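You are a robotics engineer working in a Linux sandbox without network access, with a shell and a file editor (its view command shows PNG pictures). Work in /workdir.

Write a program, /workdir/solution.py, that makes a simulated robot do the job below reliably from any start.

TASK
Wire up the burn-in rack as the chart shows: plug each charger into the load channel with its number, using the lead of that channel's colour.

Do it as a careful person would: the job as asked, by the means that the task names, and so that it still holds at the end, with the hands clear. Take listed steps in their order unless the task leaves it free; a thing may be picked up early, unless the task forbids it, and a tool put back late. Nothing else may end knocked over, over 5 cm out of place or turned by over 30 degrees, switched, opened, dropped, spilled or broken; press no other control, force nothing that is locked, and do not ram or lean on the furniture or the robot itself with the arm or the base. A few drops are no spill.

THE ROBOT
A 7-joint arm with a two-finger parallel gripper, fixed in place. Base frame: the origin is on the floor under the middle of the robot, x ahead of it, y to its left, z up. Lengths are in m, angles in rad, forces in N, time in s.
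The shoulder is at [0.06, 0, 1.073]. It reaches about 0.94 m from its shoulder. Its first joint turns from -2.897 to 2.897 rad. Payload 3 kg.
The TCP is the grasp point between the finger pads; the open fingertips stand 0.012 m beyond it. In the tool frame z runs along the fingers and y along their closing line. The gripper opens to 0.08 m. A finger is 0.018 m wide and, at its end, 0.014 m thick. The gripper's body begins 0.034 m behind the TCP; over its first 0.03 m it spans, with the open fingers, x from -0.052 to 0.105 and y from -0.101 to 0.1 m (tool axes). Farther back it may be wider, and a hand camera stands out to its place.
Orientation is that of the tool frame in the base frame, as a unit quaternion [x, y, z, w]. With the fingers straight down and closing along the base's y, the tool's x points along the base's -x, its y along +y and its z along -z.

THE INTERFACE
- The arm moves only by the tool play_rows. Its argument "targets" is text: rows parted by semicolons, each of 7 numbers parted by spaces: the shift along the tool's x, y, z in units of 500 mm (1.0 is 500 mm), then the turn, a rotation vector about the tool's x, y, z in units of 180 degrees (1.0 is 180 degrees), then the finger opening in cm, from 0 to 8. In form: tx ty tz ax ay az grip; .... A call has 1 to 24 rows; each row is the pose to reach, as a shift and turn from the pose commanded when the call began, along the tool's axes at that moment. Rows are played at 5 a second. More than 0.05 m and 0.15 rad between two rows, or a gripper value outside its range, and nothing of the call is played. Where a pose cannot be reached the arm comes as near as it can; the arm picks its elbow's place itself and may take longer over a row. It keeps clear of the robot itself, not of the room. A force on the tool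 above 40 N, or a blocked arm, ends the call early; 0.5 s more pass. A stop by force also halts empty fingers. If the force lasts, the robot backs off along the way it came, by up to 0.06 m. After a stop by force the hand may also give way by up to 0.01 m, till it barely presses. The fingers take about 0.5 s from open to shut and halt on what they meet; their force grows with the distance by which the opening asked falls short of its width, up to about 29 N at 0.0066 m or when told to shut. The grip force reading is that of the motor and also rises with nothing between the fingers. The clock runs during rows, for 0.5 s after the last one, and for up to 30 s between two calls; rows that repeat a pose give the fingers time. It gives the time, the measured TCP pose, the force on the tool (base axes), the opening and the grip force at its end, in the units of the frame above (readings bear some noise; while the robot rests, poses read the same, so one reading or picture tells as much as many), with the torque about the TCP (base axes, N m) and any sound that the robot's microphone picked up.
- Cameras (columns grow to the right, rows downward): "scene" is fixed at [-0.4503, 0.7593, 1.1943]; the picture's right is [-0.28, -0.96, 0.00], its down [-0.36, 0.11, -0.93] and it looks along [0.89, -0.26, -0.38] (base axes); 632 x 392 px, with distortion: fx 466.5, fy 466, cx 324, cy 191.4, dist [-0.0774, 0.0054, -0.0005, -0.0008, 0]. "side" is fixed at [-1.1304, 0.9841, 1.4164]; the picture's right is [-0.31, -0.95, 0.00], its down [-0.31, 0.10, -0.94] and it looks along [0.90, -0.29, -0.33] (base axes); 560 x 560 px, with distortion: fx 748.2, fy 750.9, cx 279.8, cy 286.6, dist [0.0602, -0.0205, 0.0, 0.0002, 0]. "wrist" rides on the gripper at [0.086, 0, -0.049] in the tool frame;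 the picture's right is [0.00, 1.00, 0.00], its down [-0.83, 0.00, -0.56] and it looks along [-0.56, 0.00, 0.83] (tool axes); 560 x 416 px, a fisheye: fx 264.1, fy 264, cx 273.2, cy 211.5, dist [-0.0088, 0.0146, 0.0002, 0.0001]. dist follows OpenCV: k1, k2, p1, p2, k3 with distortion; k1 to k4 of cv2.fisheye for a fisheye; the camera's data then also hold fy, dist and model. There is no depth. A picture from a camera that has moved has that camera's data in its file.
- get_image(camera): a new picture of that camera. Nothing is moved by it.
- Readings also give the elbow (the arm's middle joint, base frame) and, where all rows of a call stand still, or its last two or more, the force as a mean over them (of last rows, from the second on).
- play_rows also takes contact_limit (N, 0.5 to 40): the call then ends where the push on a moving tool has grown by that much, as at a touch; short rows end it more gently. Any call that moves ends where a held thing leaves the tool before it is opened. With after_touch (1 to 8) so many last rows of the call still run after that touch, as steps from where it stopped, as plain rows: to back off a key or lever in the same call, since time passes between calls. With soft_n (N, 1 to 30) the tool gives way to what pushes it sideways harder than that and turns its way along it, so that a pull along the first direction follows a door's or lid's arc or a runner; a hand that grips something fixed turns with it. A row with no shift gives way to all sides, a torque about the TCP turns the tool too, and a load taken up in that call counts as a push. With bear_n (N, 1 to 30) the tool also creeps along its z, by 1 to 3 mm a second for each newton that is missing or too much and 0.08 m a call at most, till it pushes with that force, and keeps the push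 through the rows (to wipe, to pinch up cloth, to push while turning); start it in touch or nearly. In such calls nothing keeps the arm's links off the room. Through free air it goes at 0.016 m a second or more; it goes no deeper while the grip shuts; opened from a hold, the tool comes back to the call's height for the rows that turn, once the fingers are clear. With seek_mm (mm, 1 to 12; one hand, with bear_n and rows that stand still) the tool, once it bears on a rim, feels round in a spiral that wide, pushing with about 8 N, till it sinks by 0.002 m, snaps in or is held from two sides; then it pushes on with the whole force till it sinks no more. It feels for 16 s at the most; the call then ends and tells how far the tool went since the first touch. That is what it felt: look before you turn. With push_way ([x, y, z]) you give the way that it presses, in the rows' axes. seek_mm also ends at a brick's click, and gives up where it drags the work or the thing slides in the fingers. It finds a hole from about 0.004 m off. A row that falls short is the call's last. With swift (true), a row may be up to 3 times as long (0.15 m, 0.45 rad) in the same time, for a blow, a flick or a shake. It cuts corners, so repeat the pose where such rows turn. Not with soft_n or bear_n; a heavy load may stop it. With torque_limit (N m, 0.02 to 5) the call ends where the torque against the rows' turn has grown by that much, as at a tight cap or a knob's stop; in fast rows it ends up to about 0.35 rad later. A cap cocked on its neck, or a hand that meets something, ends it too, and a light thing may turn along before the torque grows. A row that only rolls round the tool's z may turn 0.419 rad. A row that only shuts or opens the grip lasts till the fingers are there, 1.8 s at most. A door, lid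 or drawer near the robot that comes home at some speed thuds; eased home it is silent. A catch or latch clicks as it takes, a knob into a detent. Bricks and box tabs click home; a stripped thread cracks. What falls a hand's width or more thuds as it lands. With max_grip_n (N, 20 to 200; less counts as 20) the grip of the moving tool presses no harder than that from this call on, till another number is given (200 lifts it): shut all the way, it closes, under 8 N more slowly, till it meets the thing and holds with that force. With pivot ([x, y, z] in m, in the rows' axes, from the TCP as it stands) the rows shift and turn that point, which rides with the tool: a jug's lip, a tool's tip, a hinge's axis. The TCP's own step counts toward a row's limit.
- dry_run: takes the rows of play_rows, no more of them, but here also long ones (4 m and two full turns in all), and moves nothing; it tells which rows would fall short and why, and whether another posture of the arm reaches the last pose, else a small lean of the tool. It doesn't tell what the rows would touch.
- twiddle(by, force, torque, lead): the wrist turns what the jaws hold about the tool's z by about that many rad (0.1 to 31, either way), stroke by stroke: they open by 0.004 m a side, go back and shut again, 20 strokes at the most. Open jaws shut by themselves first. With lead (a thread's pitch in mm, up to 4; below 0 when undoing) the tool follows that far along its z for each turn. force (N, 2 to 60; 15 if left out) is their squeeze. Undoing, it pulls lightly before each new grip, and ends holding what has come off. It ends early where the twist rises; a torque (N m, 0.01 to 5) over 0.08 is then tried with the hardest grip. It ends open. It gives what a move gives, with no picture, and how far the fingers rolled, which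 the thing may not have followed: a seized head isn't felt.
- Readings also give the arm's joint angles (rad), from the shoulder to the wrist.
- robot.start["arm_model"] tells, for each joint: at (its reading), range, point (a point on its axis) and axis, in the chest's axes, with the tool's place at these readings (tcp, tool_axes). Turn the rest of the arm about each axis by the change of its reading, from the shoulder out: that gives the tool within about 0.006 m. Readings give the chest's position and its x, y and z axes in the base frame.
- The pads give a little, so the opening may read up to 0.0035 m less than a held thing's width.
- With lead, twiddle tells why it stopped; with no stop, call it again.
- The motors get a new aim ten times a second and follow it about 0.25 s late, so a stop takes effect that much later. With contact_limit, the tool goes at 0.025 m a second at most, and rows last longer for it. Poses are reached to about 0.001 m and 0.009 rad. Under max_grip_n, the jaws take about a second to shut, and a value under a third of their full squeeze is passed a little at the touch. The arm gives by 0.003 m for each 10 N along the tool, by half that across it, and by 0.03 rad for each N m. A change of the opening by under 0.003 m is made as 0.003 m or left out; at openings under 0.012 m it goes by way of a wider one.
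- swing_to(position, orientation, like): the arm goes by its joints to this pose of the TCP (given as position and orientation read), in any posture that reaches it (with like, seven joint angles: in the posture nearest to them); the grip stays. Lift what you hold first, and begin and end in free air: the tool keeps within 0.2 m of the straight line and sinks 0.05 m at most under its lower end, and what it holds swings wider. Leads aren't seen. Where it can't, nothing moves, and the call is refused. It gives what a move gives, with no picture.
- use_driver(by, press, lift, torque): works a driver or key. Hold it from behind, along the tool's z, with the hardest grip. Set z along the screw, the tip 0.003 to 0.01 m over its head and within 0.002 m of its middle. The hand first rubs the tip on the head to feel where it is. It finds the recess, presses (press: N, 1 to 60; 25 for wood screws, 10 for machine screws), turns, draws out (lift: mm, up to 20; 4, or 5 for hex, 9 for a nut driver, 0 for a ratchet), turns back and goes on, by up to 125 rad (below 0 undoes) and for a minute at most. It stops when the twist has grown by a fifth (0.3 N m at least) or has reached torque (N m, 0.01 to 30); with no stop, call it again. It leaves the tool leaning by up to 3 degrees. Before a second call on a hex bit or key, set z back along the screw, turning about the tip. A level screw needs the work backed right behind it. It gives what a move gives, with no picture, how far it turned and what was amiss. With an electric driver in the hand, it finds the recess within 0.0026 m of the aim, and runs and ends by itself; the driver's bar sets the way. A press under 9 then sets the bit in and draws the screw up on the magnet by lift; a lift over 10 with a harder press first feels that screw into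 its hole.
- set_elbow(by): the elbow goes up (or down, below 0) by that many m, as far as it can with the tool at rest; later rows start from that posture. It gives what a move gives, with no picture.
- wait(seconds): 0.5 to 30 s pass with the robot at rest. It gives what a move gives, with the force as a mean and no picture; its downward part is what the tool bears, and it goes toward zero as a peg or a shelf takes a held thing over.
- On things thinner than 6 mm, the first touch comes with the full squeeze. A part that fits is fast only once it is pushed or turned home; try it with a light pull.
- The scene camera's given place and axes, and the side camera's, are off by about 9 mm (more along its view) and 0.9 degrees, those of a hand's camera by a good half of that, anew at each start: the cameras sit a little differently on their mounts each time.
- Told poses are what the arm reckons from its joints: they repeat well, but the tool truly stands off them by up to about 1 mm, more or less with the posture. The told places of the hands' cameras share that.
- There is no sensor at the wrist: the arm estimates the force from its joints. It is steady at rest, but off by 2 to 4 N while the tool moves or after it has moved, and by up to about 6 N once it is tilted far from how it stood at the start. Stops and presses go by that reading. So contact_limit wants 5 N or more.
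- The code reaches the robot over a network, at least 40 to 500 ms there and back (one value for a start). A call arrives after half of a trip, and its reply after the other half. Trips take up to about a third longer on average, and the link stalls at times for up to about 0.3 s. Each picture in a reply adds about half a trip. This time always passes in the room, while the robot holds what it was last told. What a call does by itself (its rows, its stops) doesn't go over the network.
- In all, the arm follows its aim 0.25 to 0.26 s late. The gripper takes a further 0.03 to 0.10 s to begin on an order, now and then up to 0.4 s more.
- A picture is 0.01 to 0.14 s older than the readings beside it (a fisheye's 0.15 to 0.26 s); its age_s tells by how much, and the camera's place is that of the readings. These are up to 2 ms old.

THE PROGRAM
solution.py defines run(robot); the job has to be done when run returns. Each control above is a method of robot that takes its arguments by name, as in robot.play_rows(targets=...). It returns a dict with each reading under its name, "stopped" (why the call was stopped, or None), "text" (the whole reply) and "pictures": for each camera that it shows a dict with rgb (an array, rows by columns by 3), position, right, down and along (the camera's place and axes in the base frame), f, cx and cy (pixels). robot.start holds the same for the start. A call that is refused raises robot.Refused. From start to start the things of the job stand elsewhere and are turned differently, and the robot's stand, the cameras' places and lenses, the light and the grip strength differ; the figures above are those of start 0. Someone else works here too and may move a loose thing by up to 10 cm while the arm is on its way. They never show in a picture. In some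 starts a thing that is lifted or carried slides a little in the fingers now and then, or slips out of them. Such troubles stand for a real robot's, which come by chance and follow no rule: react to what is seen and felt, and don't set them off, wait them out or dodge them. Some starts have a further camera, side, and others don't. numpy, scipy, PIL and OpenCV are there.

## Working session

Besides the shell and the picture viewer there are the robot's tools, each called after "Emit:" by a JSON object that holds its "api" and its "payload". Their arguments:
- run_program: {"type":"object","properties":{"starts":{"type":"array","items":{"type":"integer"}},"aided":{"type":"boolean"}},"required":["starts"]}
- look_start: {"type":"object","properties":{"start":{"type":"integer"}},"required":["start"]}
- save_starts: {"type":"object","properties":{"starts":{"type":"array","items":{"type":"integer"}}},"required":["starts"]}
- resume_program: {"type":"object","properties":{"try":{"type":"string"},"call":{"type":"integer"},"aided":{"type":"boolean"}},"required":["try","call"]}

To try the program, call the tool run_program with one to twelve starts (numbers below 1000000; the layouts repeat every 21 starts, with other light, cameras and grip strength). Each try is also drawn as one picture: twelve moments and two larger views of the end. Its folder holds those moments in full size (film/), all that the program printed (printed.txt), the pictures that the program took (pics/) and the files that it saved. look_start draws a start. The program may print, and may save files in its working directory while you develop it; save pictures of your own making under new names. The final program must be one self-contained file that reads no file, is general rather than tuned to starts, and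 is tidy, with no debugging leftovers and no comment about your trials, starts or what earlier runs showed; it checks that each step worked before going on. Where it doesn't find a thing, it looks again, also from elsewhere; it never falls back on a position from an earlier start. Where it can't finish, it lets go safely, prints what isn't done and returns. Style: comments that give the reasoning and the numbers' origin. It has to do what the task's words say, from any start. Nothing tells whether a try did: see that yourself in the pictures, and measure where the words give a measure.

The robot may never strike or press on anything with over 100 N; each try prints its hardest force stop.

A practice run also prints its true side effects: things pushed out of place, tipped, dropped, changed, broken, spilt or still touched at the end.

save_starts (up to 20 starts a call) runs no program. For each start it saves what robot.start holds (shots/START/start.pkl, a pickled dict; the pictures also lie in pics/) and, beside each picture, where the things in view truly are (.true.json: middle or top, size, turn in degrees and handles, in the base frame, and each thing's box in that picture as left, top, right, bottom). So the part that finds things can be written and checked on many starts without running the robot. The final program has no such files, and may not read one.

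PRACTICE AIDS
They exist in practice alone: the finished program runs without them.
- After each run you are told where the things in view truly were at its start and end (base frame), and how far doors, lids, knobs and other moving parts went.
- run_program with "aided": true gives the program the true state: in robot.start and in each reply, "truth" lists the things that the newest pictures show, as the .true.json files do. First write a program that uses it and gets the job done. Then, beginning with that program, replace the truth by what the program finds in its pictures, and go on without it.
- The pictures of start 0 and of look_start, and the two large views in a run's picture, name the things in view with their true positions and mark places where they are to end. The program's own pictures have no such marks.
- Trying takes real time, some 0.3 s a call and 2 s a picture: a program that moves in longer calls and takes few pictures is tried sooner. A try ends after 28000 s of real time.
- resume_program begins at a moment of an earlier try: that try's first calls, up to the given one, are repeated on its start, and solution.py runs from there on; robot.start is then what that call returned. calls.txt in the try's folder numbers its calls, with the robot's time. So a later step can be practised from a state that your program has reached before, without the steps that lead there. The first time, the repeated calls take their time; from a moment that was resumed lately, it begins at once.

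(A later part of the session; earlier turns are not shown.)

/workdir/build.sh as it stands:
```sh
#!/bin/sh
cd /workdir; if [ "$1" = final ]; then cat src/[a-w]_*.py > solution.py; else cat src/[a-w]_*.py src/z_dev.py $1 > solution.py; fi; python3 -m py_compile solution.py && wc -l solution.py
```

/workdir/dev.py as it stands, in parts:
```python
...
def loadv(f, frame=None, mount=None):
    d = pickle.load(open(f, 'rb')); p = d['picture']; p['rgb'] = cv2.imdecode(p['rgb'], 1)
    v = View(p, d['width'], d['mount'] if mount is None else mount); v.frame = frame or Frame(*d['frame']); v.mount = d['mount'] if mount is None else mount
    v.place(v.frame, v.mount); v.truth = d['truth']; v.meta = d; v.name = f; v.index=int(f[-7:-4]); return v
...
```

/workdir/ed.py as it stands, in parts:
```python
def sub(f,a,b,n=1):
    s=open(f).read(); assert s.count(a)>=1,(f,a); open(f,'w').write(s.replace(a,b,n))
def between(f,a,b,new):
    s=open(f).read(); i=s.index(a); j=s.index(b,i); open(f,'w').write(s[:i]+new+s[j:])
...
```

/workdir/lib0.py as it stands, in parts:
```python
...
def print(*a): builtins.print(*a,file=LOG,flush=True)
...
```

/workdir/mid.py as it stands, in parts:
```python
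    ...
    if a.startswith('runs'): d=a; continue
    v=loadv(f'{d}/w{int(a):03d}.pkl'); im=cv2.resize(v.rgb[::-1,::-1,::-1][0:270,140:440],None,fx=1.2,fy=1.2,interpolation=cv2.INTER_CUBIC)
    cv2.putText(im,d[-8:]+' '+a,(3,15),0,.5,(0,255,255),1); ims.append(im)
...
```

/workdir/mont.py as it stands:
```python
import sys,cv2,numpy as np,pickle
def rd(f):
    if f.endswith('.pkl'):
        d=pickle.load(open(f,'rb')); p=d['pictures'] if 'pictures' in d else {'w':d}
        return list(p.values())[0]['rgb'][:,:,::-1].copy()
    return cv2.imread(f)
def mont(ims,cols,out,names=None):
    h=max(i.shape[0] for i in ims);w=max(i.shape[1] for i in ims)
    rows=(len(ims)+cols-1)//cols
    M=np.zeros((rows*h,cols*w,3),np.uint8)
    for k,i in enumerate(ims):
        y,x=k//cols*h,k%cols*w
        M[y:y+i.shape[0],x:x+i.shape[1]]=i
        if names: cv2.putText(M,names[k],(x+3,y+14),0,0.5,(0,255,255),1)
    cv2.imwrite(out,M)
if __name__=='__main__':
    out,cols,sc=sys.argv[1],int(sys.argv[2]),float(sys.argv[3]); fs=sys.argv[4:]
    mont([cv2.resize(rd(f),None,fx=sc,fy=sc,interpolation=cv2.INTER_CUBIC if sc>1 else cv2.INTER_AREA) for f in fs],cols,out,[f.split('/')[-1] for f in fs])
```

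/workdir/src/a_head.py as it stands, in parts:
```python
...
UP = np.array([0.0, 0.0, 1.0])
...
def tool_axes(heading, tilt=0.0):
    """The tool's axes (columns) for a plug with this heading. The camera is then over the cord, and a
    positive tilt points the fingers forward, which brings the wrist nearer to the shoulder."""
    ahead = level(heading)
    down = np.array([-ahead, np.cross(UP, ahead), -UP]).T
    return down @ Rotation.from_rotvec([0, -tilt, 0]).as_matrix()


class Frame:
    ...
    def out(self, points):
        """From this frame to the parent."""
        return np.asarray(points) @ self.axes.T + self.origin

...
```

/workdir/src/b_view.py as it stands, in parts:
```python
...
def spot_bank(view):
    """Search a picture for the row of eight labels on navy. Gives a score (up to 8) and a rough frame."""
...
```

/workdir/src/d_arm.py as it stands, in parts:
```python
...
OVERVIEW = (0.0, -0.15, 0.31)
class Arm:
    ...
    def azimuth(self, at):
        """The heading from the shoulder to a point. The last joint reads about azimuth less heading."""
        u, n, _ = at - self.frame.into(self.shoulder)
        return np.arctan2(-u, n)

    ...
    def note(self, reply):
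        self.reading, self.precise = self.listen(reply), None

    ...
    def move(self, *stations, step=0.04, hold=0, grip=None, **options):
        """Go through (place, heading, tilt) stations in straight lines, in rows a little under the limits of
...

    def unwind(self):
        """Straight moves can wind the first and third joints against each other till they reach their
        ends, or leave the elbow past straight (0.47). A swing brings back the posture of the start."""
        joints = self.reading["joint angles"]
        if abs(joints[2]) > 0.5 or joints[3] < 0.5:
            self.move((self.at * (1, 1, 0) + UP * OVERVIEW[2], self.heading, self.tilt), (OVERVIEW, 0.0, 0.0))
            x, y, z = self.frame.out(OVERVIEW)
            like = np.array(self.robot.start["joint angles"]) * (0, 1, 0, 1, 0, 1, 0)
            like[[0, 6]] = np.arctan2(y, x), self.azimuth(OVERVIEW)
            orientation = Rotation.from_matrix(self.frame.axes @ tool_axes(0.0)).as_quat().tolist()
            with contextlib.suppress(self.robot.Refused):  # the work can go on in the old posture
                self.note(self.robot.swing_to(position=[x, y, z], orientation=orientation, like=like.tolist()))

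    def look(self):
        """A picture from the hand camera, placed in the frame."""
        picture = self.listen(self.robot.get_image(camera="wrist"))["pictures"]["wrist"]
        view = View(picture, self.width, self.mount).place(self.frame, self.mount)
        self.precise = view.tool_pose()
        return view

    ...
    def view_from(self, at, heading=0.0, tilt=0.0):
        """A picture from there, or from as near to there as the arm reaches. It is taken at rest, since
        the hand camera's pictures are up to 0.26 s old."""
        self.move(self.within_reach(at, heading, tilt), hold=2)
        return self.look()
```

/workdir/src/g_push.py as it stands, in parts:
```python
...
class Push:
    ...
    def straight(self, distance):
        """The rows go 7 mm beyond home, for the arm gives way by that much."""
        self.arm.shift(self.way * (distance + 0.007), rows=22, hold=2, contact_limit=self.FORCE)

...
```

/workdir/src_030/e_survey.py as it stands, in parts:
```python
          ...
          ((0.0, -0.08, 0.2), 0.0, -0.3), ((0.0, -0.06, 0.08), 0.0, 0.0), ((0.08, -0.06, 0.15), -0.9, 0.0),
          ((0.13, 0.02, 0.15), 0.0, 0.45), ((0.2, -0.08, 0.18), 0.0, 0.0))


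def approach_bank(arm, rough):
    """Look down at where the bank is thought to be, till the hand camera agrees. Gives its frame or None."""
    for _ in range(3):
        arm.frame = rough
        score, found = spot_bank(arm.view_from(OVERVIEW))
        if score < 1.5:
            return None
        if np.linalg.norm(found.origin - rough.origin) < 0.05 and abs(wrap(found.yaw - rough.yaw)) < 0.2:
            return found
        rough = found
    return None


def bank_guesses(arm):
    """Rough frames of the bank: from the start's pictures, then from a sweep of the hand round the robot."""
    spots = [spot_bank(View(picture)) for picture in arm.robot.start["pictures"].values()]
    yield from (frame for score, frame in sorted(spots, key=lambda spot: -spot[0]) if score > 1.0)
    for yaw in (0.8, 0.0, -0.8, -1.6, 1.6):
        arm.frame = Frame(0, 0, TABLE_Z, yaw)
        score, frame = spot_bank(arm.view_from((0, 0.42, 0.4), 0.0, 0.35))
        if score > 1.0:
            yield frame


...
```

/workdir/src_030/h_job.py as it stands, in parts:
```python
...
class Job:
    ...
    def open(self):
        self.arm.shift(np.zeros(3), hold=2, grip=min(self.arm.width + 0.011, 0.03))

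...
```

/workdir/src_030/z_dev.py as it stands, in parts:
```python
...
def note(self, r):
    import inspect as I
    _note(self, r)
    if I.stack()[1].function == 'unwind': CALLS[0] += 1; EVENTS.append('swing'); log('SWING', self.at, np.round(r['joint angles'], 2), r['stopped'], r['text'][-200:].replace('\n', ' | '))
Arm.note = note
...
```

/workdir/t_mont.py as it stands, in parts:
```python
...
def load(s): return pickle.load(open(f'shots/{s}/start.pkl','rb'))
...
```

View /workdir/runs/032_start86/film.png

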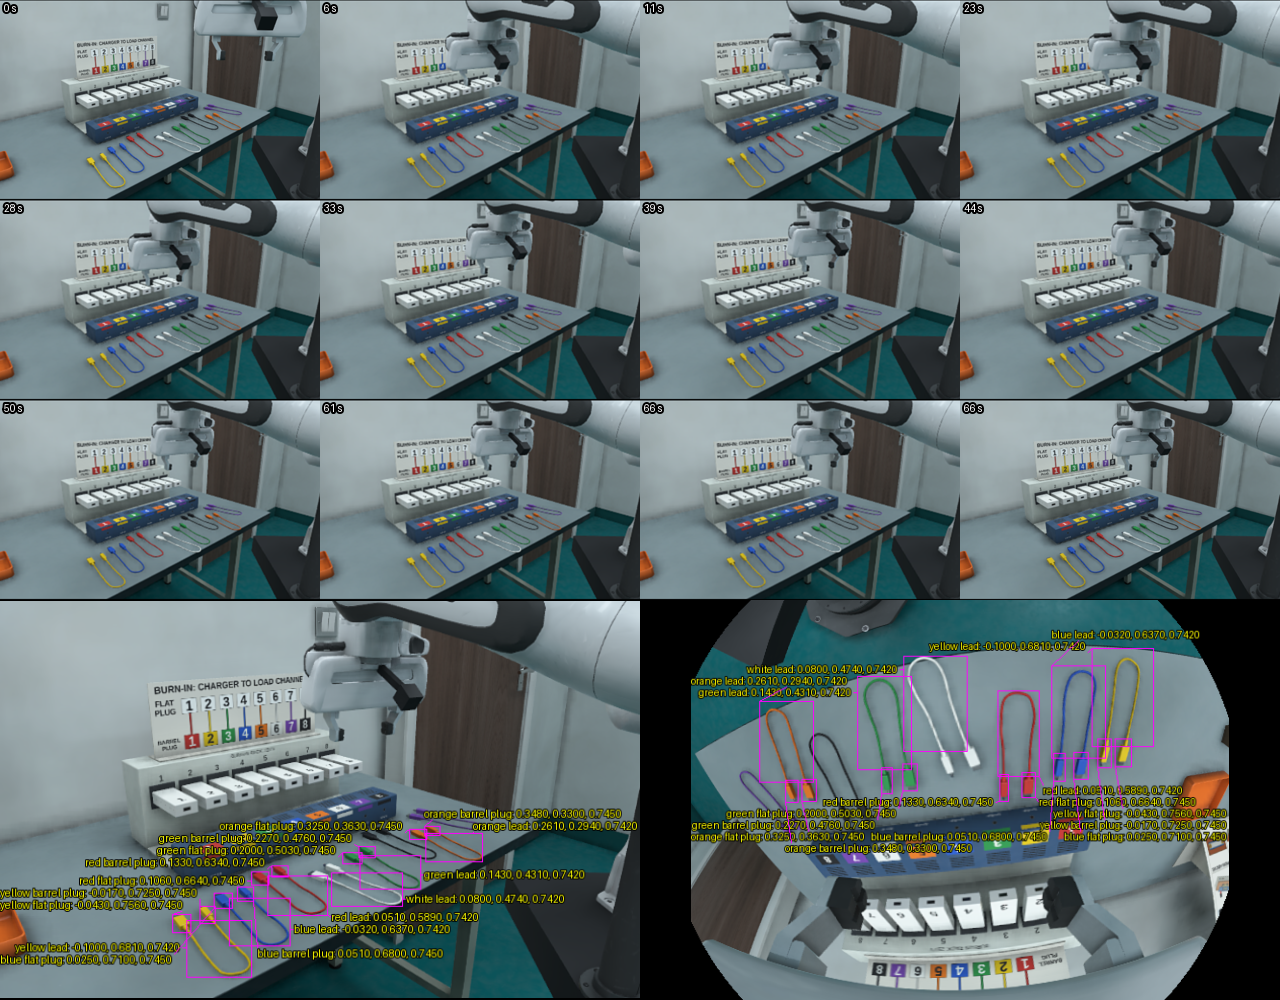

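```bash
cd /workdir && d=runs/032_start86; grep "^ #" $d/log.txt | sed -n '1,4p' | cut -c1-420; tail -5 $d/log.txt | cut -c1-420; echo; head -3 runs/030_start65/log.txt | cut -c1-300; for r in runs/03[02]_*; do head -1 $r/log.txt | sed -e 's/F \[.*Q/Q/' | cut -c1-140; done
```

```text
 #1 t2 10 at [-68.8, -335.3, 336.2] miss 199.4 h-0.48 t-0.00 q7 0.83 F [-2.1, -1.2, 0.7] w 0.0799  Q [0.36, -1.31, 1.11, 2.33, 1.06, 1.71] out of reach, approached as far as the arm can: row 3 (row 3: the arm would meet the robot's body; short by 0.012 m and 0.035 rad)
 #3 t5 11 at [-159.2, -215.1, 254.2] miss 159.5 h-0.26 t0.05 q7 0.38 F [-2.3, 0.6, -0.2] w 0.0799  Q [-0.13, -1.51, 1.32, 2.08, 1.37, 1.71] out of reach, approached as far as the arm can: row 5 (row 5: the arm would meet the robot's body; short by 0.012 m and 0.017 rad)
 #5 t6 9 at [-159.5, -213.8, 254.7] miss 257.9 h-0.26 t0.05 q7 0.38 F [-2.3, 0.1, 0.1] w 0.0799  Q [-0.13, -1.51, 1.32, 2.08, 1.38, 1.71] out of reach, approached as far as the arm can: row 1 (row 1: the arm would meet the robot's body; short by 0.035 m and 0.07 rad)
 #7 t7 12 at [-159.5, -213.8, 254.7] miss 202.3 h-0.26 t0.05 q7 0.38 F [-2.1, 0.1, 0.2] w 0.0799  Q [-0.13, -1.51, 1.32, 2.08, 1.38, 1.71] out of reach, approached as far as the arm can: row 1 (row 1: the arm would meet the robot's body; short by 0.02 m and 0.122 rad)
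 #118 t63 10 at [-53.4, -193.6, 280.2] miss 295.2 h-0.18 t0.09 q7 0.11 F [-2.1, -0.5, 1.5] w 0.0799  Q [-0.15, -1.57, 1.23, 2.25, 1.34, 1.74] out of reach, approached as far as the arm can: row 1 (row 1: the arm would meet the robot's body; short by 0.037 m and 0.017 rad)
 look w056 [-0.0539, -0.1932, 0.2803] t 63.3
 edges 9 0 0 bank [0.0, 0.0, 0.0, 0.0]
 #120 t65 2 at [-53.4, -193.6, 280.2] miss 75.1 h-0.18 t0.09 q7 0.11 F [-2.1, -0.7, 1.8] w 0.0799  Q [-0.15, -1.57, 1.23, 2.25, 1.34, 1.74] out of reach, approached as far as the arm can: row 1 (row 1: the arm would meet the robot's body; short by 0.038 m and 0.105 rad)
 #121 t66 24 at [-51.6, -491.1, 280.4] miss 669.1 h-4.07 t0.09 q7 0.10 F [2.3, -1.4, 1.8] w 0.0799  Q [-0.15, -1.57, 1.23, 2.26, 1.34, 1.74] out of reach, approached as far as the arm can: row 1 (row 1: the arm would meet the robot's body; short by 0.027 m and 0.122 rad)

 #1 t3 9 at [-0.2, -149.7, 310.1] miss 0.3 h-0.00 t-0.00 q7 0.63 F [1.1, 0.1, 0.4] w 0.08  Q [1.4, -0.14, -0.02, 2.29, -0.0, 1.0]
 look w000 [-0.0006, -0.15, 0.3101] t 3.0
 #3 t6 9 at [-199.9, -80.2, 180.0] miss 0.2 h0.00 t0.10 q7 0.90 F [-0.3, -2.8, 1.3] w 0.08  Q [1.56, 0.52, 0.03, 1.76, -0.12, 0.8]
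 #1 t3 9 at [-0.1, -149.7, 310.2] miss 0.4 h0.00 t-0.00 q7 0.27 Q [1.04, -0.05, -0.0, 2.19, -0.0, 1.01]
 #1 t2 7 at [0.3, -149.7, 309.1] miss 1.0 h0.01 t-0.00 q7 0.37 Q [0.44, 0.05, -0.04, 2.06, 0.0, 1.03]
 #1 t3 9 at [-0.2, -149.7, 310.1] miss 0.3 h-0.00 t-0.00 q7 0.63 Q [1.4, -0.14, -0.02, 2.29, -0.0, 1.0]
 #1 t3 11 at [-0.0, -150.0, 309.7] miss 0.3 h0.00 t-0.00 q7 0.36 Q [0.44, -0.19, -0.09, 2.34, -0.02, 0.99]
 #1 t3 9 at [0.4, -149.6, 310.0] miss 0.5 h0.00 t0.00 q7 0.31 Q [0.92, -0.19, 0.2, 2.34, 0.05, 0.99]
 #1 t4 13 at [0.7, -150.1, 309.7] miss 0.8 h-0.01 t0.00 q7 0.44 Q [1.62, -0.16, -0.45, 2.29, -0.08, 0.99]
 #1 t3 8 at [-0.6, -150.2, 310.3] miss 0.7 h-0.00 t-0.00 q7 0.44 Q [0.98, -0.3, 0.24, 2.45, 0.09, 1.0]
 #1 t3 9 at [0.0, -149.7, 310.4] miss 0.5 h0.00 t-0.00 q7 0.35 Q [0.94, -0.04, 0.17, 2.17, 0.01, 1.02]
 #1 t3 9 at [-0.1, -150.2, 309.6] miss 0.5 h-0.01 t0.00 q7 0.19 Q [0.92, -0.28, 0.03, 2.44, 0.01, 0.98]
 #1 t2 7 at [-0.3, -150.4, 309.7] miss 0.6 h0.00 t0.00 q7 0.68 Q [0.59, -0.17, 0.06, 2.32, 0.01, 0.99]
 #1 t3 9 at [-0.4, -150.3, 310.4] miss 0.6 h0.00 t-0.00 q7 0.47 Q [1.42, -0.08, -0.18, 2.21, -0.02, 1.0]
 #1 t3 9 at [0.5, -150.2, 309.7] miss 0.6 h0.00 t0.00 q7 -0.47 Q [0.66, -0.1, -0.34, 2.24, -0.04, 1.0]
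 #1 t3 9 at [-0.0, -150.4, 310.5] miss 0.6 h-0.00 t-0.00 q7 0.37 Q [1.19, -0.17, -0.04, 2.32, -0.0, 1.0]
 #1 t3 9 at [-0.1, -150.4, 309.4] miss 0.7 h0.00 t-0.00 q7 0.18 Q [0.72, -0.09, 0.26, 2.23, 0.03, 1.0]
 #1 t3 10 at [-0.3, -150.3, 310.2] miss 0.5 h0.00 t-0.00 q7 0.52 Q [0.26, -0.25, 0.32, 2.39, 0.09, 0.99]
 #1 t3 12 at [0.3, -149.4, 310.5] miss 0.8 h-0.00 t0.00 q7 0.37 Q [-0.86, 0.04, 0.46, 2.08, -0.02, 1.02]
 #1 t3 9 at [0.5, -150.3, 309.5] miss 0.8 h0.00 t0.00 q7 0.39 Q [0.55, 0.12, -0.18, 1.98, 0.02, 1.04]
 #1 t2 10 at [-68.8, -335.3, 336.2] miss 199.4 h-0.48 t-0.00 q7 0.83 Q [0.36, -1.31, 1.11, 2.33, 1.06, 1.71] out of reach, approached as far
 #1 t2 6 at [0.0, -150.3, 310.2] miss 0.4 h0.01 t-0.00 q7 0.32 Q [0.15, -0.24, 0.19, 2.39, 0.05, 0.99]
 #1 t3 9 at [0.3, -150.5, 309.7] miss 0.7 h0.00 t0.00 q7 0.33 Q [1.25, -0.22, -0.19, 2.37, -0.05, 0.98]
 #1 t4 13 at [0.5, -150.2, 309.8] miss 0.6 h-0.00 t-0.00 q7 0.29 Q [0.81, -0.0, 0.3, 2.13, 0.0, 1.02]
 #1 t3 9 at [0.6, -150.0, 309.8] miss 0.6 h0.00 t0.00 q7 0.43 Q [0.4, -0.12, 0.85, 2.22, 0.1, 1.0]
 #1 t3 9 at [0.1, -150.3, 310.1] miss 0.3 h-0.01 t-0.00 q7 0.55 Q [1.38, -0.25, -0.06, 2.4, -0.01, 0.99]
 #1 t3 9 at [0.2, -150.2, 309.2] miss 0.8 h0.00 t0.00 q7 0.47 Q [0.96, -0.24, 0.33, 2.38, 0.09, 0.99]
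```

Emit:
{"api": "save_starts", "payload": {"starts": [86]}}

```text
shots/86: start.pkl, pics/000_scene.true.json, pics/000_wrist.true.json, pics/000_side.true.json
```

```bash
cd /workdir && python3 - <<'E'
import pickle,glob,numpy as np
for s in [86,2,0,1,5,13,17]:
    st=pickle.load(open(f'shots/{s}/start.pkl','rb')); print(s,st['position'],st['orientation'],st['joint angles'],st['elbow'],st['chest position'])
print(np.round(st['arm_model']['range'],2)); print(st['arm_model'])
E
ls shots | wc -l
```

```text
86 [-0.1782, 0.3699, 1.0888] [0.0, 1.0, 0.0, 0.0] [0.946, -0.719, 1.021, 2.346, 0.627, 1.288, 1.634] [-0.1, -0.1009, 1.339] [0.0001, -0.0, 1.0728]
2 [-0.0112, 0.3805, 1.0103] [-0.001, 1.0, 0.0, 0.0] [1.066, -0.525, 0.688, 2.649, 0.401, 0.951, 1.442] [-0.036, -0.065, 1.3781] [-0.0, -0.0001, 1.073]
0 [0.3942, 0.1174, 1.0567] [-0.002, 1.0, 0.0, 0.001] [0.405, -0.597, -0.065, 2.681, -0.044, 1.054, 0.37] [-0.0381, -0.0481, 1.3809] [0.0002, -0.0, 1.073]
1 [0.2225, 0.3933, 1.0263] [0.001, 1.0, 0.0, 0.001] [1.157, -0.314, 0.021, 2.532, 0.007, 0.922, 1.175] [0.0509, -0.017, 1.399] [-0.0002, -0.0, 1.073]
5 [0.378, 0.3046, 1.0446] [0.0, 1.0, 0.0, 0.001] [0.761, -0.291, 0.003, 2.459, 0.0, 0.972, 0.763] [0.0512, -0.008, 1.399] [-0.0001, -0.0, 1.073]
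13 [0.4596, 0.2407, 1.0097] [-0.001, 1.0, -0.001, -0.001] [0.541, -0.162, 0.002, 2.424, 0.0, 0.881, 0.541] [0.0859, 0.016, 1.3982] [0.0, -0.0001, 1.073]
17 [0.1164, 0.3611, 1.0213] [0.0, 1.0, 0.0, 0.0] [1.377, -0.506, 0.04, 2.71, 0.024, 0.937, 1.396] [0.041, -0.0789, 1.3891] [0.0001, -0.0, 1.0728]
[[-2.86  2.86]
 [-1.73  1.73]
 [-2.86  2.86]
 [ 0.1   3.04]
 [-2.86  2.86]
 [-0.58  3.12]
 [-3.65  2.08]]
{'at': [1.37619, -0.50597, 0.03962, 2.7105, 0.02391, 0.93707, 1.39644], 'range': [[-2.86234, 2.86234], [-1.72788, 1.72788], [-2.86234, 2.86234], [0.10472, 3.03687], [-2.86234, 2.86234], [-0.57596, 3.12414], [-3.64774, 2.07694]], 'point': [[0.06, 0.0, 0.0], [0.06, 0.0, 0.0], [0.0304, -0.1503, 0.2764], [0.0411, -0.0789, 0.3164], [0.1012, 0.2743, 0.1554], [0.1012, 0.2743, 0.1554], [0.1164, 0.3609, 0.0483]], 'axis': [[0.0, 0.0, 1.0], [-0.9811, 0.1934, 0.0], [-0.0937, -0.4755, 0.8747], [-0.9871, 0.1592, -0.0192], [0.1395, 0.7935, -0.5923], [-0.9849, 0.1732, 0.0], [-0.0001, -0.0002, -1.0]], 'slides': [False, False, False, False, False, False, False], 'tcp': [0.1164, 0.3609, -0.0517], 'tool_axes': [[-1.0, -0.0003, 0.0001], [-0.0003, 1.0, -0.0002], [-0.0001, -0.0002, -1.0]]}
22
```

Emit:
{"api": "save_starts", "payload": {"starts": [105,106,107,108,109,110,111,112,113,114,115,116,117,118,119,120,121,122,123,124]}}

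```text
shots/105: start.pkl, pics/000_scene.true.json, pics/000_wrist.true.json, pics/000_side.true.json
shots/106: start.pkl, pics/000_scene.true.json, pics/000_wrist.true.json, pics/000_side.true.json
shots/107: start.pkl, pics/000_scene.true.json, pics/000_wrist.true.json, pics/000_side.true.json
shots/108: start.pkl, pics/000_scene.true.json, pics/000_wrist.true.json, pics/000_side.true.json
shots/109: start.pkl, pics/000_scene.true.json, pics/000_wrist.true.json, pics/000_side.true.json
shots/110: start.pkl, pics/000_scene.true.json, pics/000_wrist.true.json, pics/000_side.true.json
shots/111: start.pkl, pics/000_scene.true.json, pics/000_wrist.true.json, pics/000_side.true.json
shots/112: start.pkl, pics/000_scene.true.json, pics/000_wrist.true.json, pics/000_side.true.json
shots/113: start.pkl, pics/000_scene.true.json, pics/000_wrist.true.json, pics/000_side.true.json
shots/114: start.pkl, pics/000_scene.true.json, pics/000_wrist.true.json, pics/000_side.true.json
shots/115: start.pkl, pics/000_scene.true.json, pics/000_wrist.true.json, pics/000_side.true.json
shots/116: start.pkl, pics/000_scene.true.json, pics/000_wrist.true.json, pics/000_side.true.json
shots/117: start.pkl, pics/000_scene.true.json, pics/000_wrist.true.json, pics/000_side.true.json
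shots/118: start.pkl, pics/000_scene.true.json, pics/000_wrist.true.json, pics/000_side.true.json
shots/119: start.pkl, pics/000_scene.true.json, pics/000_wrist.true.json, pics/000_side.true.json
shots/120: start.pkl, pics/000_scene.true.json, pics/000_wrist.true.json, pics/000_side.true.json
shots/121: start.pkl, pics/000_scene.true.json, pics/000_wrist.true.json, pics/000_side.true.json
shots/122: start.pkl, pics/000_scene.true.json, pics/000_wrist.true.json, pics/000_side.true.json
shots/123: start.pkl, pics/000_scene.true.json, pics/000_wrist.true.json, pics/000_side.true.json
shots/124: start.pkl, pics/000_scene.true.json, pics/000_wrist.true.json, pics/000_side.true.json
```

```bash
cd /workdir && python3 - <<'E'
import pickle,glob,numpy as np
for s in sorted(int(d.split('/')[1]) for d in glob.glob('shots/*')):
    st=pickle.load(open(f'shots/{s}/start.pkl','rb')); p=st['position']; print(s,s%21,np.round(p,2),'r %.2f'%np.hypot(p[0]-.06,p[1]),np.round(st['orientation'],1),np.round(st['joint angles'],2),list(st['pictures'])[1:])
E
cat shots/86/pics/000_scene.json | head -c 600
```

```text
0 0 [0.39 0.12 1.06] r 0.35 [-0.  1.  0.  0.] [ 0.4  -0.6  -0.06  2.68 -0.04  1.05  0.37] ['wrist', 'side']
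1 1 [0.22 0.39 1.03] r 0.43 [0. 1. 0. 0.] [ 1.16 -0.31  0.02  2.53  0.01  0.92  1.18] ['wrist', 'side']
2 2 [-0.01  0.38  1.01] r 0.39 [-0.  1.  0.  0.] [ 1.07 -0.52  0.69  2.65  0.4   0.95  1.44] ['wrist', 'side']
3 3 [0.48 0.12 1.01] r 0.43 [0. 1. 0. 0.] [ 0.28 -0.27  0.01  2.52  0.    0.89  0.29] ['wrist', 'side']
4 4 [0.16 0.35 1.09] r 0.36 [0. 1. 0. 0.] [ 1.27 -0.6   0.02  2.59  0.01  1.15  1.28] ['wrist', 'side']
5 5 [0.38 0.3  1.04] r 0.44 [0. 1. 0. 0.] [ 0.76 -0.29  0.    2.46  0.    0.97  0.76] ['wrist', 'side']
6 6 [0.23 0.32 1.02] r 0.36 [0. 1. 0. 0.] [ 1.05 -0.51  0.02  2.72  0.01  0.94  1.06] ['wrist', 'side']
7 7 [0.09 0.45 1.1 ] r 0.45 [0. 1. 0. 0.] [ 1.27 -0.33  0.22  2.34  0.08  1.12  1.44] ['wrist', 'side']
8 8 [0.43 0.08 1.04] r 0.38 [0. 1. 0. 0.] [ 0.2  -0.5   0.01  2.65  0.01  0.98  0.21] ['wrist', 'side']
9 9 [0.28 0.37 1.03] r 0.43 [0. 1. 0. 0.] [ 1.03 -0.3   0.    2.52  0.    0.93  1.04] ['wrist', 'side']
10 10 [-0.02  0.41  1.05] r 0.42 [-0.  1. -0.  0.] [ 1.12 -0.46  0.62  2.5   0.3   1.05  1.53] ['wrist', 'side']
11 11 [0.18 0.47 1.08] r 0.48 [0. 1. 0. 0.] [ 1.3  -0.2   0.02  2.27  0.    1.07  1.32] ['wrist', 'side']
12 12 [0.17 0.46 1.1 ] r 0.48 [0. 1. 0. 0.] [ 1.33 -0.24  0.    2.25  0.    1.13  1.34] ['wrist', 'side']
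13 13 [0.46 0.24 1.01] r 0.47 [-0.  1. -0. -0.] [ 0.54 -0.16  0.    2.42  0.    0.88  0.54] ['wrist', 'side']
14 14 [0.43 0.25 1.08] r 0.45 [-0.  1.  0.  0.] [ 0.58 -0.3   0.02  2.38  0.01  1.06  0.59] ['wrist', 'side']
15 15 [0.08 0.48 1.05] r 0.48 [0. 1. 0. 0.] [ 1.14 -0.18  0.38  2.33  0.08  0.98  1.47] ['wrist', 'side']
16 16 [-0.14  0.46  1.04] r 0.51 [0. 1. 0. 0.] [ 1.44 -0.11  0.53  2.25  0.07  0.99  1.93] ['wrist', 'side']
17 17 [0.12 0.36 1.02] r 0.37 [0. 1. 0. 0.] [ 1.38 -0.51  0.04  2.71  0.02  0.94  1.4 ] ['wrist', 'side']
18 18 [0.39 0.09 1.02] r 0.34 [ 0.  1.  0. -0.] [ 0.37 -0.59 -0.12  2.76 -0.08  0.96  0.32] ['wrist', 'side']
19 19 [0.36 0.43 1.02] r 0.52 [0. 1. 0. 0.] [ 0.95 -0.01  0.    2.23  0.    0.92  0.95] ['wrist', 'side']
20 20 [0.51 0.19 1.05] r 0.49 [0. 1. 0. 0.] [ 0.39 -0.15  0.    2.31  0.    0.98  0.39] ['wrist', 'side']
86 2 [-0.18  0.37  1.09] r 0.44 [0. 1. 0. 0.] [ 0.95 -0.72  1.02  2.35  0.63  1.29  1.63] ['wrist', 'side']
105 0 [0.43 0.23 1.05] r 0.43 [0. 1. 0. 0.] [ 0.52 -0.32  0.03  2.47  0.01  0.99  0.54] ['wrist', 'side']
106 1 [0.36 0.43 1.02] r 0.52 [0. 1. 0. 0.] [ 0.97 -0.02  0.    2.22  0.    0.94  0.97] ['wrist', 'side']
107 2 [0.38 0.29 1.1 ] r 0.43 [0. 1. 0. 0.] [ 0.72 -0.37  0.01  2.39  0.01  1.12  0.72] ['wrist', 'side']
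108 3 [0.2  0.33 1.05] r 0.35 [0. 1. 0. 0.] [ 1.16 -0.6   0.01  2.69  0.01  1.04  1.17] ['wrist', 'side']
109 4 [0.42 0.24 1.07] r 0.43 [-0.  1.  0.  0.] [ 0.54 -0.34  0.03  2.44  0.01  1.04  0.56] ['wrist', 'side']
110 5 [0.37 0.32 1.03] r 0.44 [-0.  1.  0.  0.] [ 0.8  -0.26  0.01  2.48  0.    0.93  0.8 ] ['wrist', 'side']
111 6 [0.19 0.35 1.03] r 0.37 [0. 1. 0. 0.] [ 1.21 -0.49 -0.    2.69 -0.    0.94  1.21] ['wrist', 'side']
112 7 [0.21 0.34 1.09] r 0.37 [-0.  1.  0.  0.] [ 1.14 -0.57  0.01  2.57  0.01  1.14  1.14] ['wrist', 'side']
113 8 [0.39 0.29 1.06] r 0.44 [-0.  1.  0.  0.] [ 0.72 -0.32  0.    2.44 -0.    1.01  0.72] ['wrist', 'side']
114 9 [0.11 0.5  1.06] r 0.50 [ 0.  1. -0. -0.] [ 1.28 -0.14  0.19  2.24  0.03  1.03  1.45] ['wrist', 'side']
115 10 [0.2  0.39 1.02] r 0.42 [ 0.  1.  0. -0.] [ 1.21 -0.34  0.03  2.57  0.01  0.91  1.23] ['wrist', 'side']
116 11 [0.4  0.32 1.07] r 0.46 [0. 1. 0. 0.] [ 0.76 -0.25  0.    2.35  0.    1.04  0.76] ['wrist', 'side']
117 12 [0.1  0.54 1.03] r 0.55 [-0.  1.  0.  0.] [ 1.48  0.04  0.02  2.13 -0.    0.97  1.5 ] ['wrist', 'side']
118 13 [0.07 0.51 1.08] r 0.51 [0. 1. 0. 0.] [ 1.21 -0.12  0.32  2.16  0.04  1.09  1.51] ['wrist', 'side']
119 14 [0.05 0.43 1.03] r 0.43 [0. 1. 0. 0.] [ 1.11 -0.33  0.46  2.51  0.18  0.94  1.45] ['wrist', 'side']
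120 15 [-0.15  0.46  1.1 ] r 0.51 [ 0.  1. -0. -0.] [ 1.65 -0.15  0.34  2.16  0.06  1.13  1.96] ['wrist', 'side']
121 16 [0.23 0.46 1.01] r 0.49 [0. 1. 0. 0.] [ 1.19 -0.1   0.03  2.35  0.    0.89  1.22] ['wrist', 'side']
122 17 [0.15 0.34 1.03] r 0.35 [0. 1. 0. 0.] [ 1.32 -0.56  0.    2.73  0.    0.97  1.32] ['wrist', 'side']
123 18 [0.33 0.45 1.09] r 0.53 [ 0.  1.  0. -0.] [ 1.02 -0.08  0.    2.12  0.    1.1   1.03] ['wrist', 'side']
124 19 [ 0.51 -0.15  1.11] r 0.47 [-0.  1.  0.  0.] [-0.03 -0.27 -0.26  2.27 -0.08  1.14 -0.26] ['wrist', 'side']
{"position": [-0.6485, 0.496, 1.1464], "right": [0.0501, -0.9987, 0.0], "down": [-0.3222, -0.0162, -0.9465], "along": [0.9453, 0.0474, -0.3226], "f": 478.6, "cx": 324.0, "cy": 191.4, "fy": 478.2, "dist": [-0.0774, 0.0054, -0.0005, -0.0008, 0], "model": "radial", "age_s": 0.043}
```

```bash
cd /workdir && python3 - <<'E'
exec(open('ed.py').read())
D='src/d_arm.py'
between(D,"    def unwind(self):","    def look(self)",'''    def swing(self, at, tilt=0.0):
        """Go by the joints to a place in free air, into the upright posture: the first joint points at the
        place, and the third and fifth are straight. If that is refused, straight moves have to do."""
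        x, y, z = self.frame.out(at)
        like = np.array(self.robot.start["joint angles"]) * (0, 1, 0, 1, 0, 1, 0)
        like[[0, 6]] = np.arctan2(y, x), self.azimuth(at)
        orientation = Rotation.from_matrix(self.frame.axes @ tool_axes(0.0, tilt)).as_quat().tolist()
        with contextlib.suppress(self.robot.Refused):
            self.note(self.robot.swing_to(position=[x, y, z], orientation=orientation, like=like.tolist()))

    def unwind(self):
        """Straight moves can wind the first and third joints against each other till the arm meets the
        robot's body, or leave the elbow past straight (0.47). A swing undoes both."""
        joints = self.reading["joint angles"]
        if abs(joints[2]) > 0.5 or joints[3] < 0.5:
            self.move((self.at * (1, 1, 0) + UP * OVERVIEW[2], self.heading, self.tilt))
            with contextlib.suppress(self.robot.Refused):
                self.move((OVERVIEW, 0.0, 0.0))
            self.swing(OVERVIEW)

''')
E='src/e_survey.py'
sub(E,'''        arm.frame = rough
        score, found''','''        arm.frame = rough
        arm.swing(OVERVIEW)
        score, found''')
sub(E,'''        score, frame = spot_bank(arm.view_from((0, 0.42, 0.4), 0.0, 0.35))
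''','''        arm.swing(LOOKOUT, LOOKOUT_TILT)
        score, frame = spot_bank(arm.view_from(LOOKOUT, 0.0, LOOKOUT_TILT))
''')
sub(E,'''((0.2, -0.08, 0.18), 0.0, 0.0))
''','''((0.2, -0.08, 0.18), 0.0, 0.0))
# From the robot's middle: near enough to swing round it, and higher than the rack.
LOOKOUT, LOOKOUT_TILT = (0.0, 0.42, 0.4), 0.35
''')
sub('src/z_dev.py',"function == 'unwind'","function == 'swing'")
E
d=runs/032_start96; grep -nE "TROUBLE|^ > |^   > (plug_|unplug|press)|< (take|push_home|gap|free_landing)" $d/log.txt | grep -v "^[0-9]*: > \(free_landing\|scan\|let_go\)\|^[0-9]*: < free" | cut -c1-130 | sed -n '40,110p'
```

```text
488:       < take P(blue barrel [-0.0307, -0.1723, 0.0052] h-3.05 p-0.04 r-0.07 m0.03)
505:       < push_home True
515:       < gap 0.0005
538:       < push_home True
548:       < gap -0.0005
551: > inspect 
559:   < gap -0.001
561:   < gap 0.0
563:   < gap inf
565:   < gap inf
573:   < gap -0.001
575:   < gap -0.002
577:   < gap -0.0015
579:   < gap -0.0005
587:   < gap inf
589:   < gap inf
591:   < gap -0.001
593:   < gap -0.001
601:   < gap inf
603:   < gap inf
605:   < gap -0.0015
607:   < gap -0.0005
622: > wire 1 [-0.3162, -0.0889, 0.0045] 
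634:   < take P(yellow flat [-0.3163, -0.0887, 0.0043] h0.30 p-0.01 r0.00 m0.02)
635:   > plug_flat 1 
637:     < free_landing [[-0.175, -0.177, 0.0], 0.0]
649:     < push_home True
663:       < take P(yellow barrel [-0.1537, -0.1809, 0.005] h3.14 p-0.02 r-0.09 m0.03)
680:       < push_home True
690:       < gap 0.0
703: > wire 4 [0.2545, -0.1108, 0.0045] 
715:   < take P(orange flat [0.2543, -0.1101, 0.0041] h-0.38 p-0.02 r0.00 m0.03)
716:   > plug_flat 4 
718:     < free_landing [[0.011, -0.177, 0.0], 0.0]
730:     < push_home True
744:       < take P(orange barrel [0.0078, -0.1815, 0.0045] h3.03 p0.06 r0.00 m0.03)
760:       < push_home True
770:       < gap -0.0005
781: > lay_anew 6 
816: > wire 6 [0.0481, -0.0196, 0.0045] 
824:       ! TROUBLE choose there is no room to grip its lead
838: > lay_anew 6 
851:     ! TROUBLE shut_on the fingers didn't get down
867: > wire 6 [-0.3479, -0.1963, 0.0045] 
879:   < take P(purple flat [-0.3485, -0.1964, 0.0047] h-1.16 p-0.01 r0.00 m0.03)
880:   > plug_flat 6 
882:     < free_landing [[0.125, -0.177, 0.0], 0.3568]
894:     < push_home True
902:         ! TROUBLE look_for its barrel plug isn't in sight
916: > rehang 6 
917:   > unplug 6 0 
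925:   > plug_flat 6 
927:     < free_landing [[0.105, -0.177, 0.0], 0.019]
938:     < push_home True
946:         ! TROUBLE look_for its barrel plug isn't in sight
950: > inspect 
958:   < gap -0.001
960:   < gap 0.0
962:   < gap 0.0
964:   < gap -0.0005
972:   < gap -0.001
974:   < gap -0.002
976:   < gap -0.001
978:   < gap -0.001
986:   < gap -0.0005
988:   < gap -0.002
990:   < gap -0.001
992:   < gap -0.0005
1000:   < gap -0.001
1002:   < gap inf
1004:   < gap -0.0015
```

View /workdir/runs/032_start96/film.png

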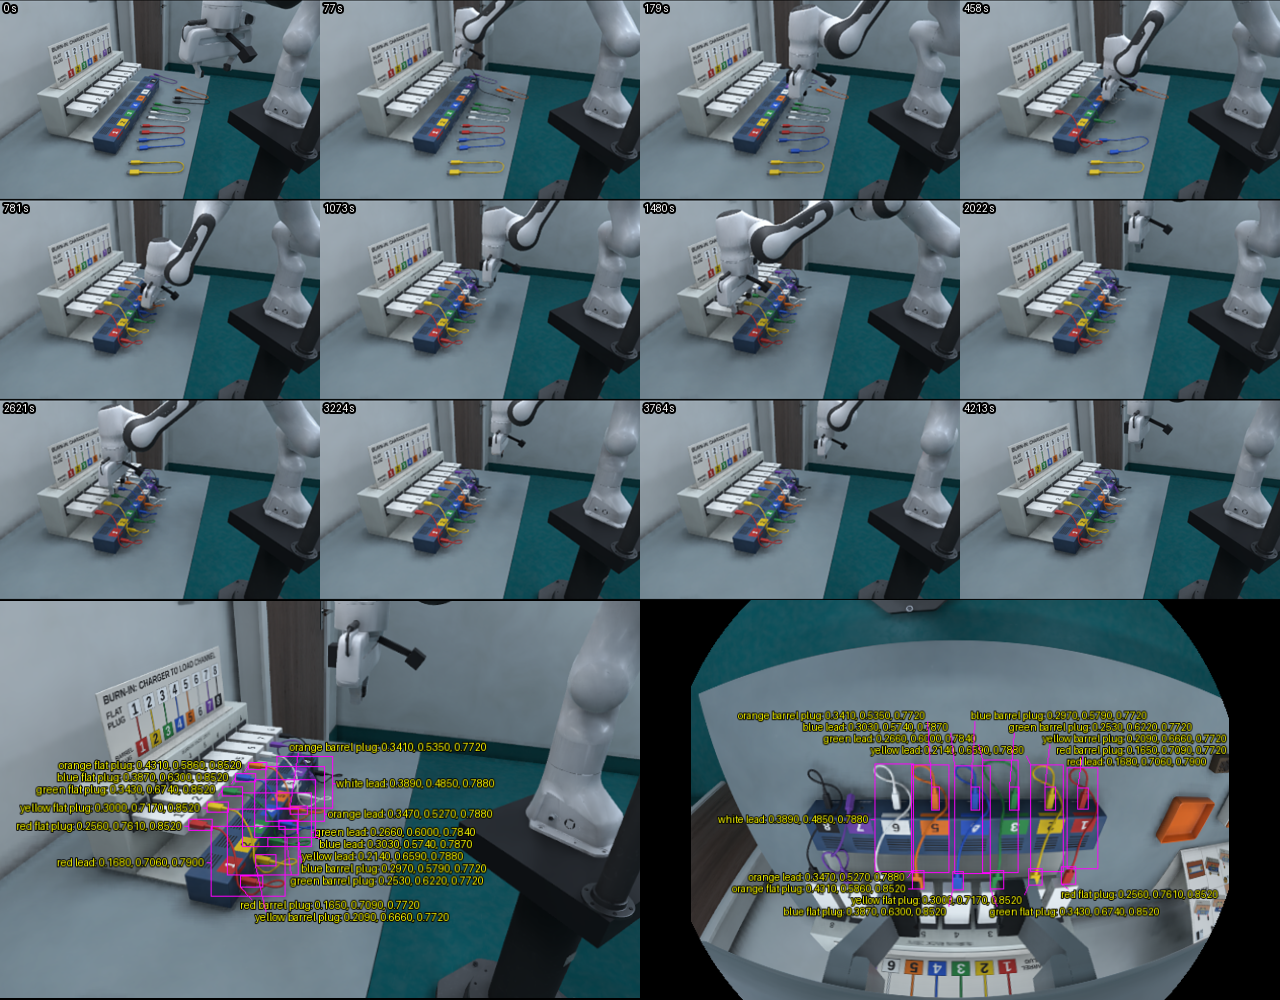

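```bash
cd /workdir && d=runs/032_start96; head -c 1200 $d/printed.txt; echo; sed -n '781,948p' $d/log.txt | grep -E "look w|^ *> (lay|seize|wire|plug|rehang|unplug|put|drag)|TROUBLE|< (choose|free_lane)" | cut -c1-120
```

```text
Channel 7 (purple) isn't wired: its barrel plug isn't in sight.
sim 4213 real 5498 cpu 104 swing move_aside swing unplug swing lay_anew [#441 choose: there is no room to grip its lead] [#459 shut_on: the fingers didn't get down] [#490 look_for: its barrel plug isn't in sight] unplug [#519 look_for: its barrel plug isn't in sight] unplug [#556 look_for: its barrel plug isn't in sight] unplug [#593 look_for: its barrel plug isn't in sight] unplug [#630 look_for: its barrel plug isn't in sight] swing unplug [#669 look_for: its barrel plug isn't in sight] unplug [#709 look_for: its barrel plug isn't in sight] unplug [#746 look_for: its barrel plug isn't in sight] swing unplug [#785 look_for: its barrel plug isn't in sight] unplug [#822 look_for: its barrel plug isn't in sight] unplug [#859 look_for: its barrel plug isn't in sight] swing press unplug [#907 look_for: its barrel plug isn't in sight] press unplug [#952 look_for: its barrel plug isn't in sight] swing press press unplug [#1009 look_for: its barrel plug isn't in sight] unplug [#1046 look_for: its barrel plug isn't in sight] press unplug [#1091 look_for: its barrel plug isn't in sight] swing unplug [#1130 look_for: its barrel 
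 > lay_anew 6 
   > seize 6 
       look w095 [0.3467, -0.0736, 0.0858] t 813.2
     < choose G([0.3317, -0.0467, 0.0132] h-0.21 t0.10 o0.0120 f0.0004 c4.27)
   > lay_out 6 
     < free_lane [-0.0, -0.13, 0.0]
     > put_down [0.12, -0.13, 0.04] -1.5708 
   look w096 [0.3582, -0.1199, 0.1696] t 847.8
   look w097 [0.1371, -0.1203, 0.17] t 850.5
   look w098 [-0.083, -0.1206, 0.17] t 853.1
   look w099 [-0.3027, -0.1197, 0.1689] t 855.8
 > wire 6 [0.0481, -0.0196, 0.0045] 
       look w100 [0.1182, -0.0602, 0.1523] t 861.2
     > drag S P(purple flat [0.1015, -0.0745, 0.0045] h3.14 p0.00 r0.00 m0.13) 
       ! TROUBLE choose there is no room to grip its lead
   look w101 [0.307, -0.1198, 0.1697] t 866.8
   look w102 [0.0875, -0.1192, 0.1694] t 869.5
   look w103 [-0.1326, -0.1198, 0.1697] t 872.2
   look w104 [-0.3527, -0.1196, 0.1693] t 874.9
 > lay_anew 6 
   > seize 6 
       look w105 [-0.3589, -0.1246, 0.0845] t 887.7
     < choose G([-0.3461, -0.1731, 0.0138] h0.35 t0.10 o0.0280 f0.0010 c1.13)
     ! TROUBLE shut_on the fingers didn't get down
   look w106 [-0.3, -0.1202, 0.1708] t 904.8
   look w107 [-0.0807, -0.1194, 0.1696] t 907.5
   look w108 [0.1396, -0.1192, 0.1707] t 910.2
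   look w109 [0.3598, -0.1202, 0.17] t 912.9
 > wire 6 [-0.3479, -0.1963, 0.0045] 
       look w110 [-0.2779, -0.1351, 0.1486] t 918.0
     look w111 [-0.3497, -0.1968, 0.085] t 921.8
   > plug_flat 6 
     > plug_barrel 6 [0.125, -0.177, 0.0] 
           look w112 [0.0548, -0.1156, 0.1504] t 957.2
           look w113 [0.1953, -0.1173, 0.1494] t 959.4
         ! TROUBLE look_for its barrel plug isn't in sight
   look w114 [0.3132, -0.1195, 0.1698] t 964.3
   look w115 [0.094, -0.1214, 0.1702] t 967.0
   look w116 [-0.1264, -0.1191, 0.1695] t 969.7
   look w117 [-0.3464, -0.1195, 0.1691] t 972.4
 > rehang 6 
   > unplug 6 0 
   > plug_flat 6 
     > plug_barrel 6 [0.105, -0.177, 0.0] 
           look w118 [0.0351, -0.1159, 0.1507] t 1009.6
           look w119 [0.1753, -0.117, 0.1495] t 1011.9
         ! TROUBLE look_for its barrel plug isn't in sight
```

```bash
cd /workdir && d=runs/032_start96; cat > half.py <<'E'
exec(open('dev.py').read())
ims=[]
for a in sys.argv[1:]:
    if a.startswith('runs'): d=a; continue
    v=loadv(f'{d}/w{int(a):03d}.pkl'); im=v.rgb[::-1,::-1,::-1].copy()
    cv2.putText(im,d[-8:]+' '+a,(3,15),0,.5,(0,255,255),1); ims.append(im)
mont(ims,min(3,len(ims)),'v/a.png')
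E
sed -n '880,1004p' $d/log.txt | grep -E "look w12[0-9]" | cut -c1-80; sed -n '882,894p;926,938p' $d/log.txt | sed -e 's/ Q \[[^]]*\]//' | cut -c1-140;  python3 half.py $d 97 111 113 119 123 128
```

```text
   look w120 [-0.1864, 0.0704, 0.1597] t 1018.2
   look w121 [-0.0611, 0.0702, 0.1612] t 1020.6
   look w122 [0.0612, 0.0703, 0.1602] t 1022.9
   look w123 [0.1863, 0.07, 0.1601] t 1025.3
     < free_landing [[0.125, -0.177, 0.0], 0.3568]
     #477 t932 15 at [-351.1, -130.3, 359.7] miss 1.4 h-0.00 t0.11 q7 0.91 F [1.3, -1.4, -0.9] w 0.0147 
     #478 t937 23 at [124.8, -139.6, 359.5] miss 0.7 h-0.00 t0.11 q7 0.33 F [-0.3, -1.3, -0.3] w 0.0147 
     #479 t941 17 at [181.8, 34.6, 130.2] miss 1.4 h-0.00 t0.11 q7 -0.18 F [0.8, -2.6, -0.9] w 0.0147 
     > push_home 6 0 [[0, -0.012, 0]] 
       #480 t943 5 at [183.1, 67.0, 124.2] miss 0.6 h0.00 t0.11 q7 -0.18 F [1.5, -1.6, -0.2] w 0.0147 
       #481 t944 3 at [182.9, 67.0, 125.2] miss 0.4 h0.00 t0.11 q7 -0.18 F [2.3, -1.8, 0.0] w 0.0147 
       #482 t950 24 at [183.6, 80.6, 124.9] miss 5.4 h0.00 t0.10 q7 -0.17 F [3.2, -20.7, 2.3] w 0.0147 {'contact_limit': 24} heard: snap
       #483 t950 1 at [183.6, 80.6, 124.9] miss 0.0 h0.00 t0.10 q7 -0.17 F [3.2, -20.7, 2.3] w 0.0147 
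       #484 t952 2 at [183.6, 80.5, 124.7] miss 4.0 h-0.00 t0.11 q7 -0.17 F [2.4, -6.7, -0.9] w 0.0147 
       #485 t954 3 at [183.6, 80.5, 124.6] miss 0.1 h-0.00 t0.11 q7 -0.17 F [1.8, -2.6, -1.6] w 0.0258 
       #486 t955 3 at [183.1, 81.1, 185.1] miss 0.9 h0.00 t0.11 q7 -0.13 F [1.9, -0.6, -3.2] w 0.0258 
     < push_home True
     > free_landing 6 
     < free_landing [[0.105, -0.177, 0.0], 0.019]
     #507 t989 12 at [182.5, -129.6, 360.1] miss 0.5 h-0.01 t0.10 q7 0.16 F [0.8, -1.3, -1.6] w 0.015 
     #508 t991 7 at [104.8, -140.2, 361.0] miss 1.0 h0.00 t0.10 q7 0.29 F [2.0, -0.9, -0.2] w 0.015 
     #509 t996 17 at [182.3, 35.4, 129.7] miss 1.6 h0.00 t0.10 q7 -0.07 F [0.7, -1.8, -1.2] w 0.015 
     > push_home 6 0 [[0, -0.012, 0]] 
       #510 t997 4 at [182.8, 64.0, 120.9] miss 0.7 h0.00 t0.10 q7 -0.07 F [0.3, -1.8, -1.0] w 0.015 
       #511 t998 3 at [183.1, 64.1, 120.9] miss 0.6 h-0.01 t0.11 q7 -0.06 F [0.6, -2.8, -0.4] w 0.015 
       #512 t1004 24 at [183.0, 76.7, 120.7] miss 6.4 h-0.01 t0.10 q7 -0.06 F [1.4, -5.4, 0.0] w 0.015 {'contact_limit': 24} heard: snap sto
       #513 t1004 1 at [183.0, 76.7, 120.8] miss 0.1 h-0.01 t0.10 q7 -0.06 F [1.3, -5.0, -0.4] w 0.015 
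       #514 t1006 3 at [182.8, 77.4, 119.8] miss 1.3 h-0.01 t0.10 q7 -0.06 F [0.8, -2.6, -0.3] w 0.0261 
       #515 t1007 3 at [183.1, 76.8, 179.8] miss 0.7 h-0.01 t0.10 q7 -0.04 F [2.4, -1.0, -1.8] w 0.0261 
     < push_home True
```

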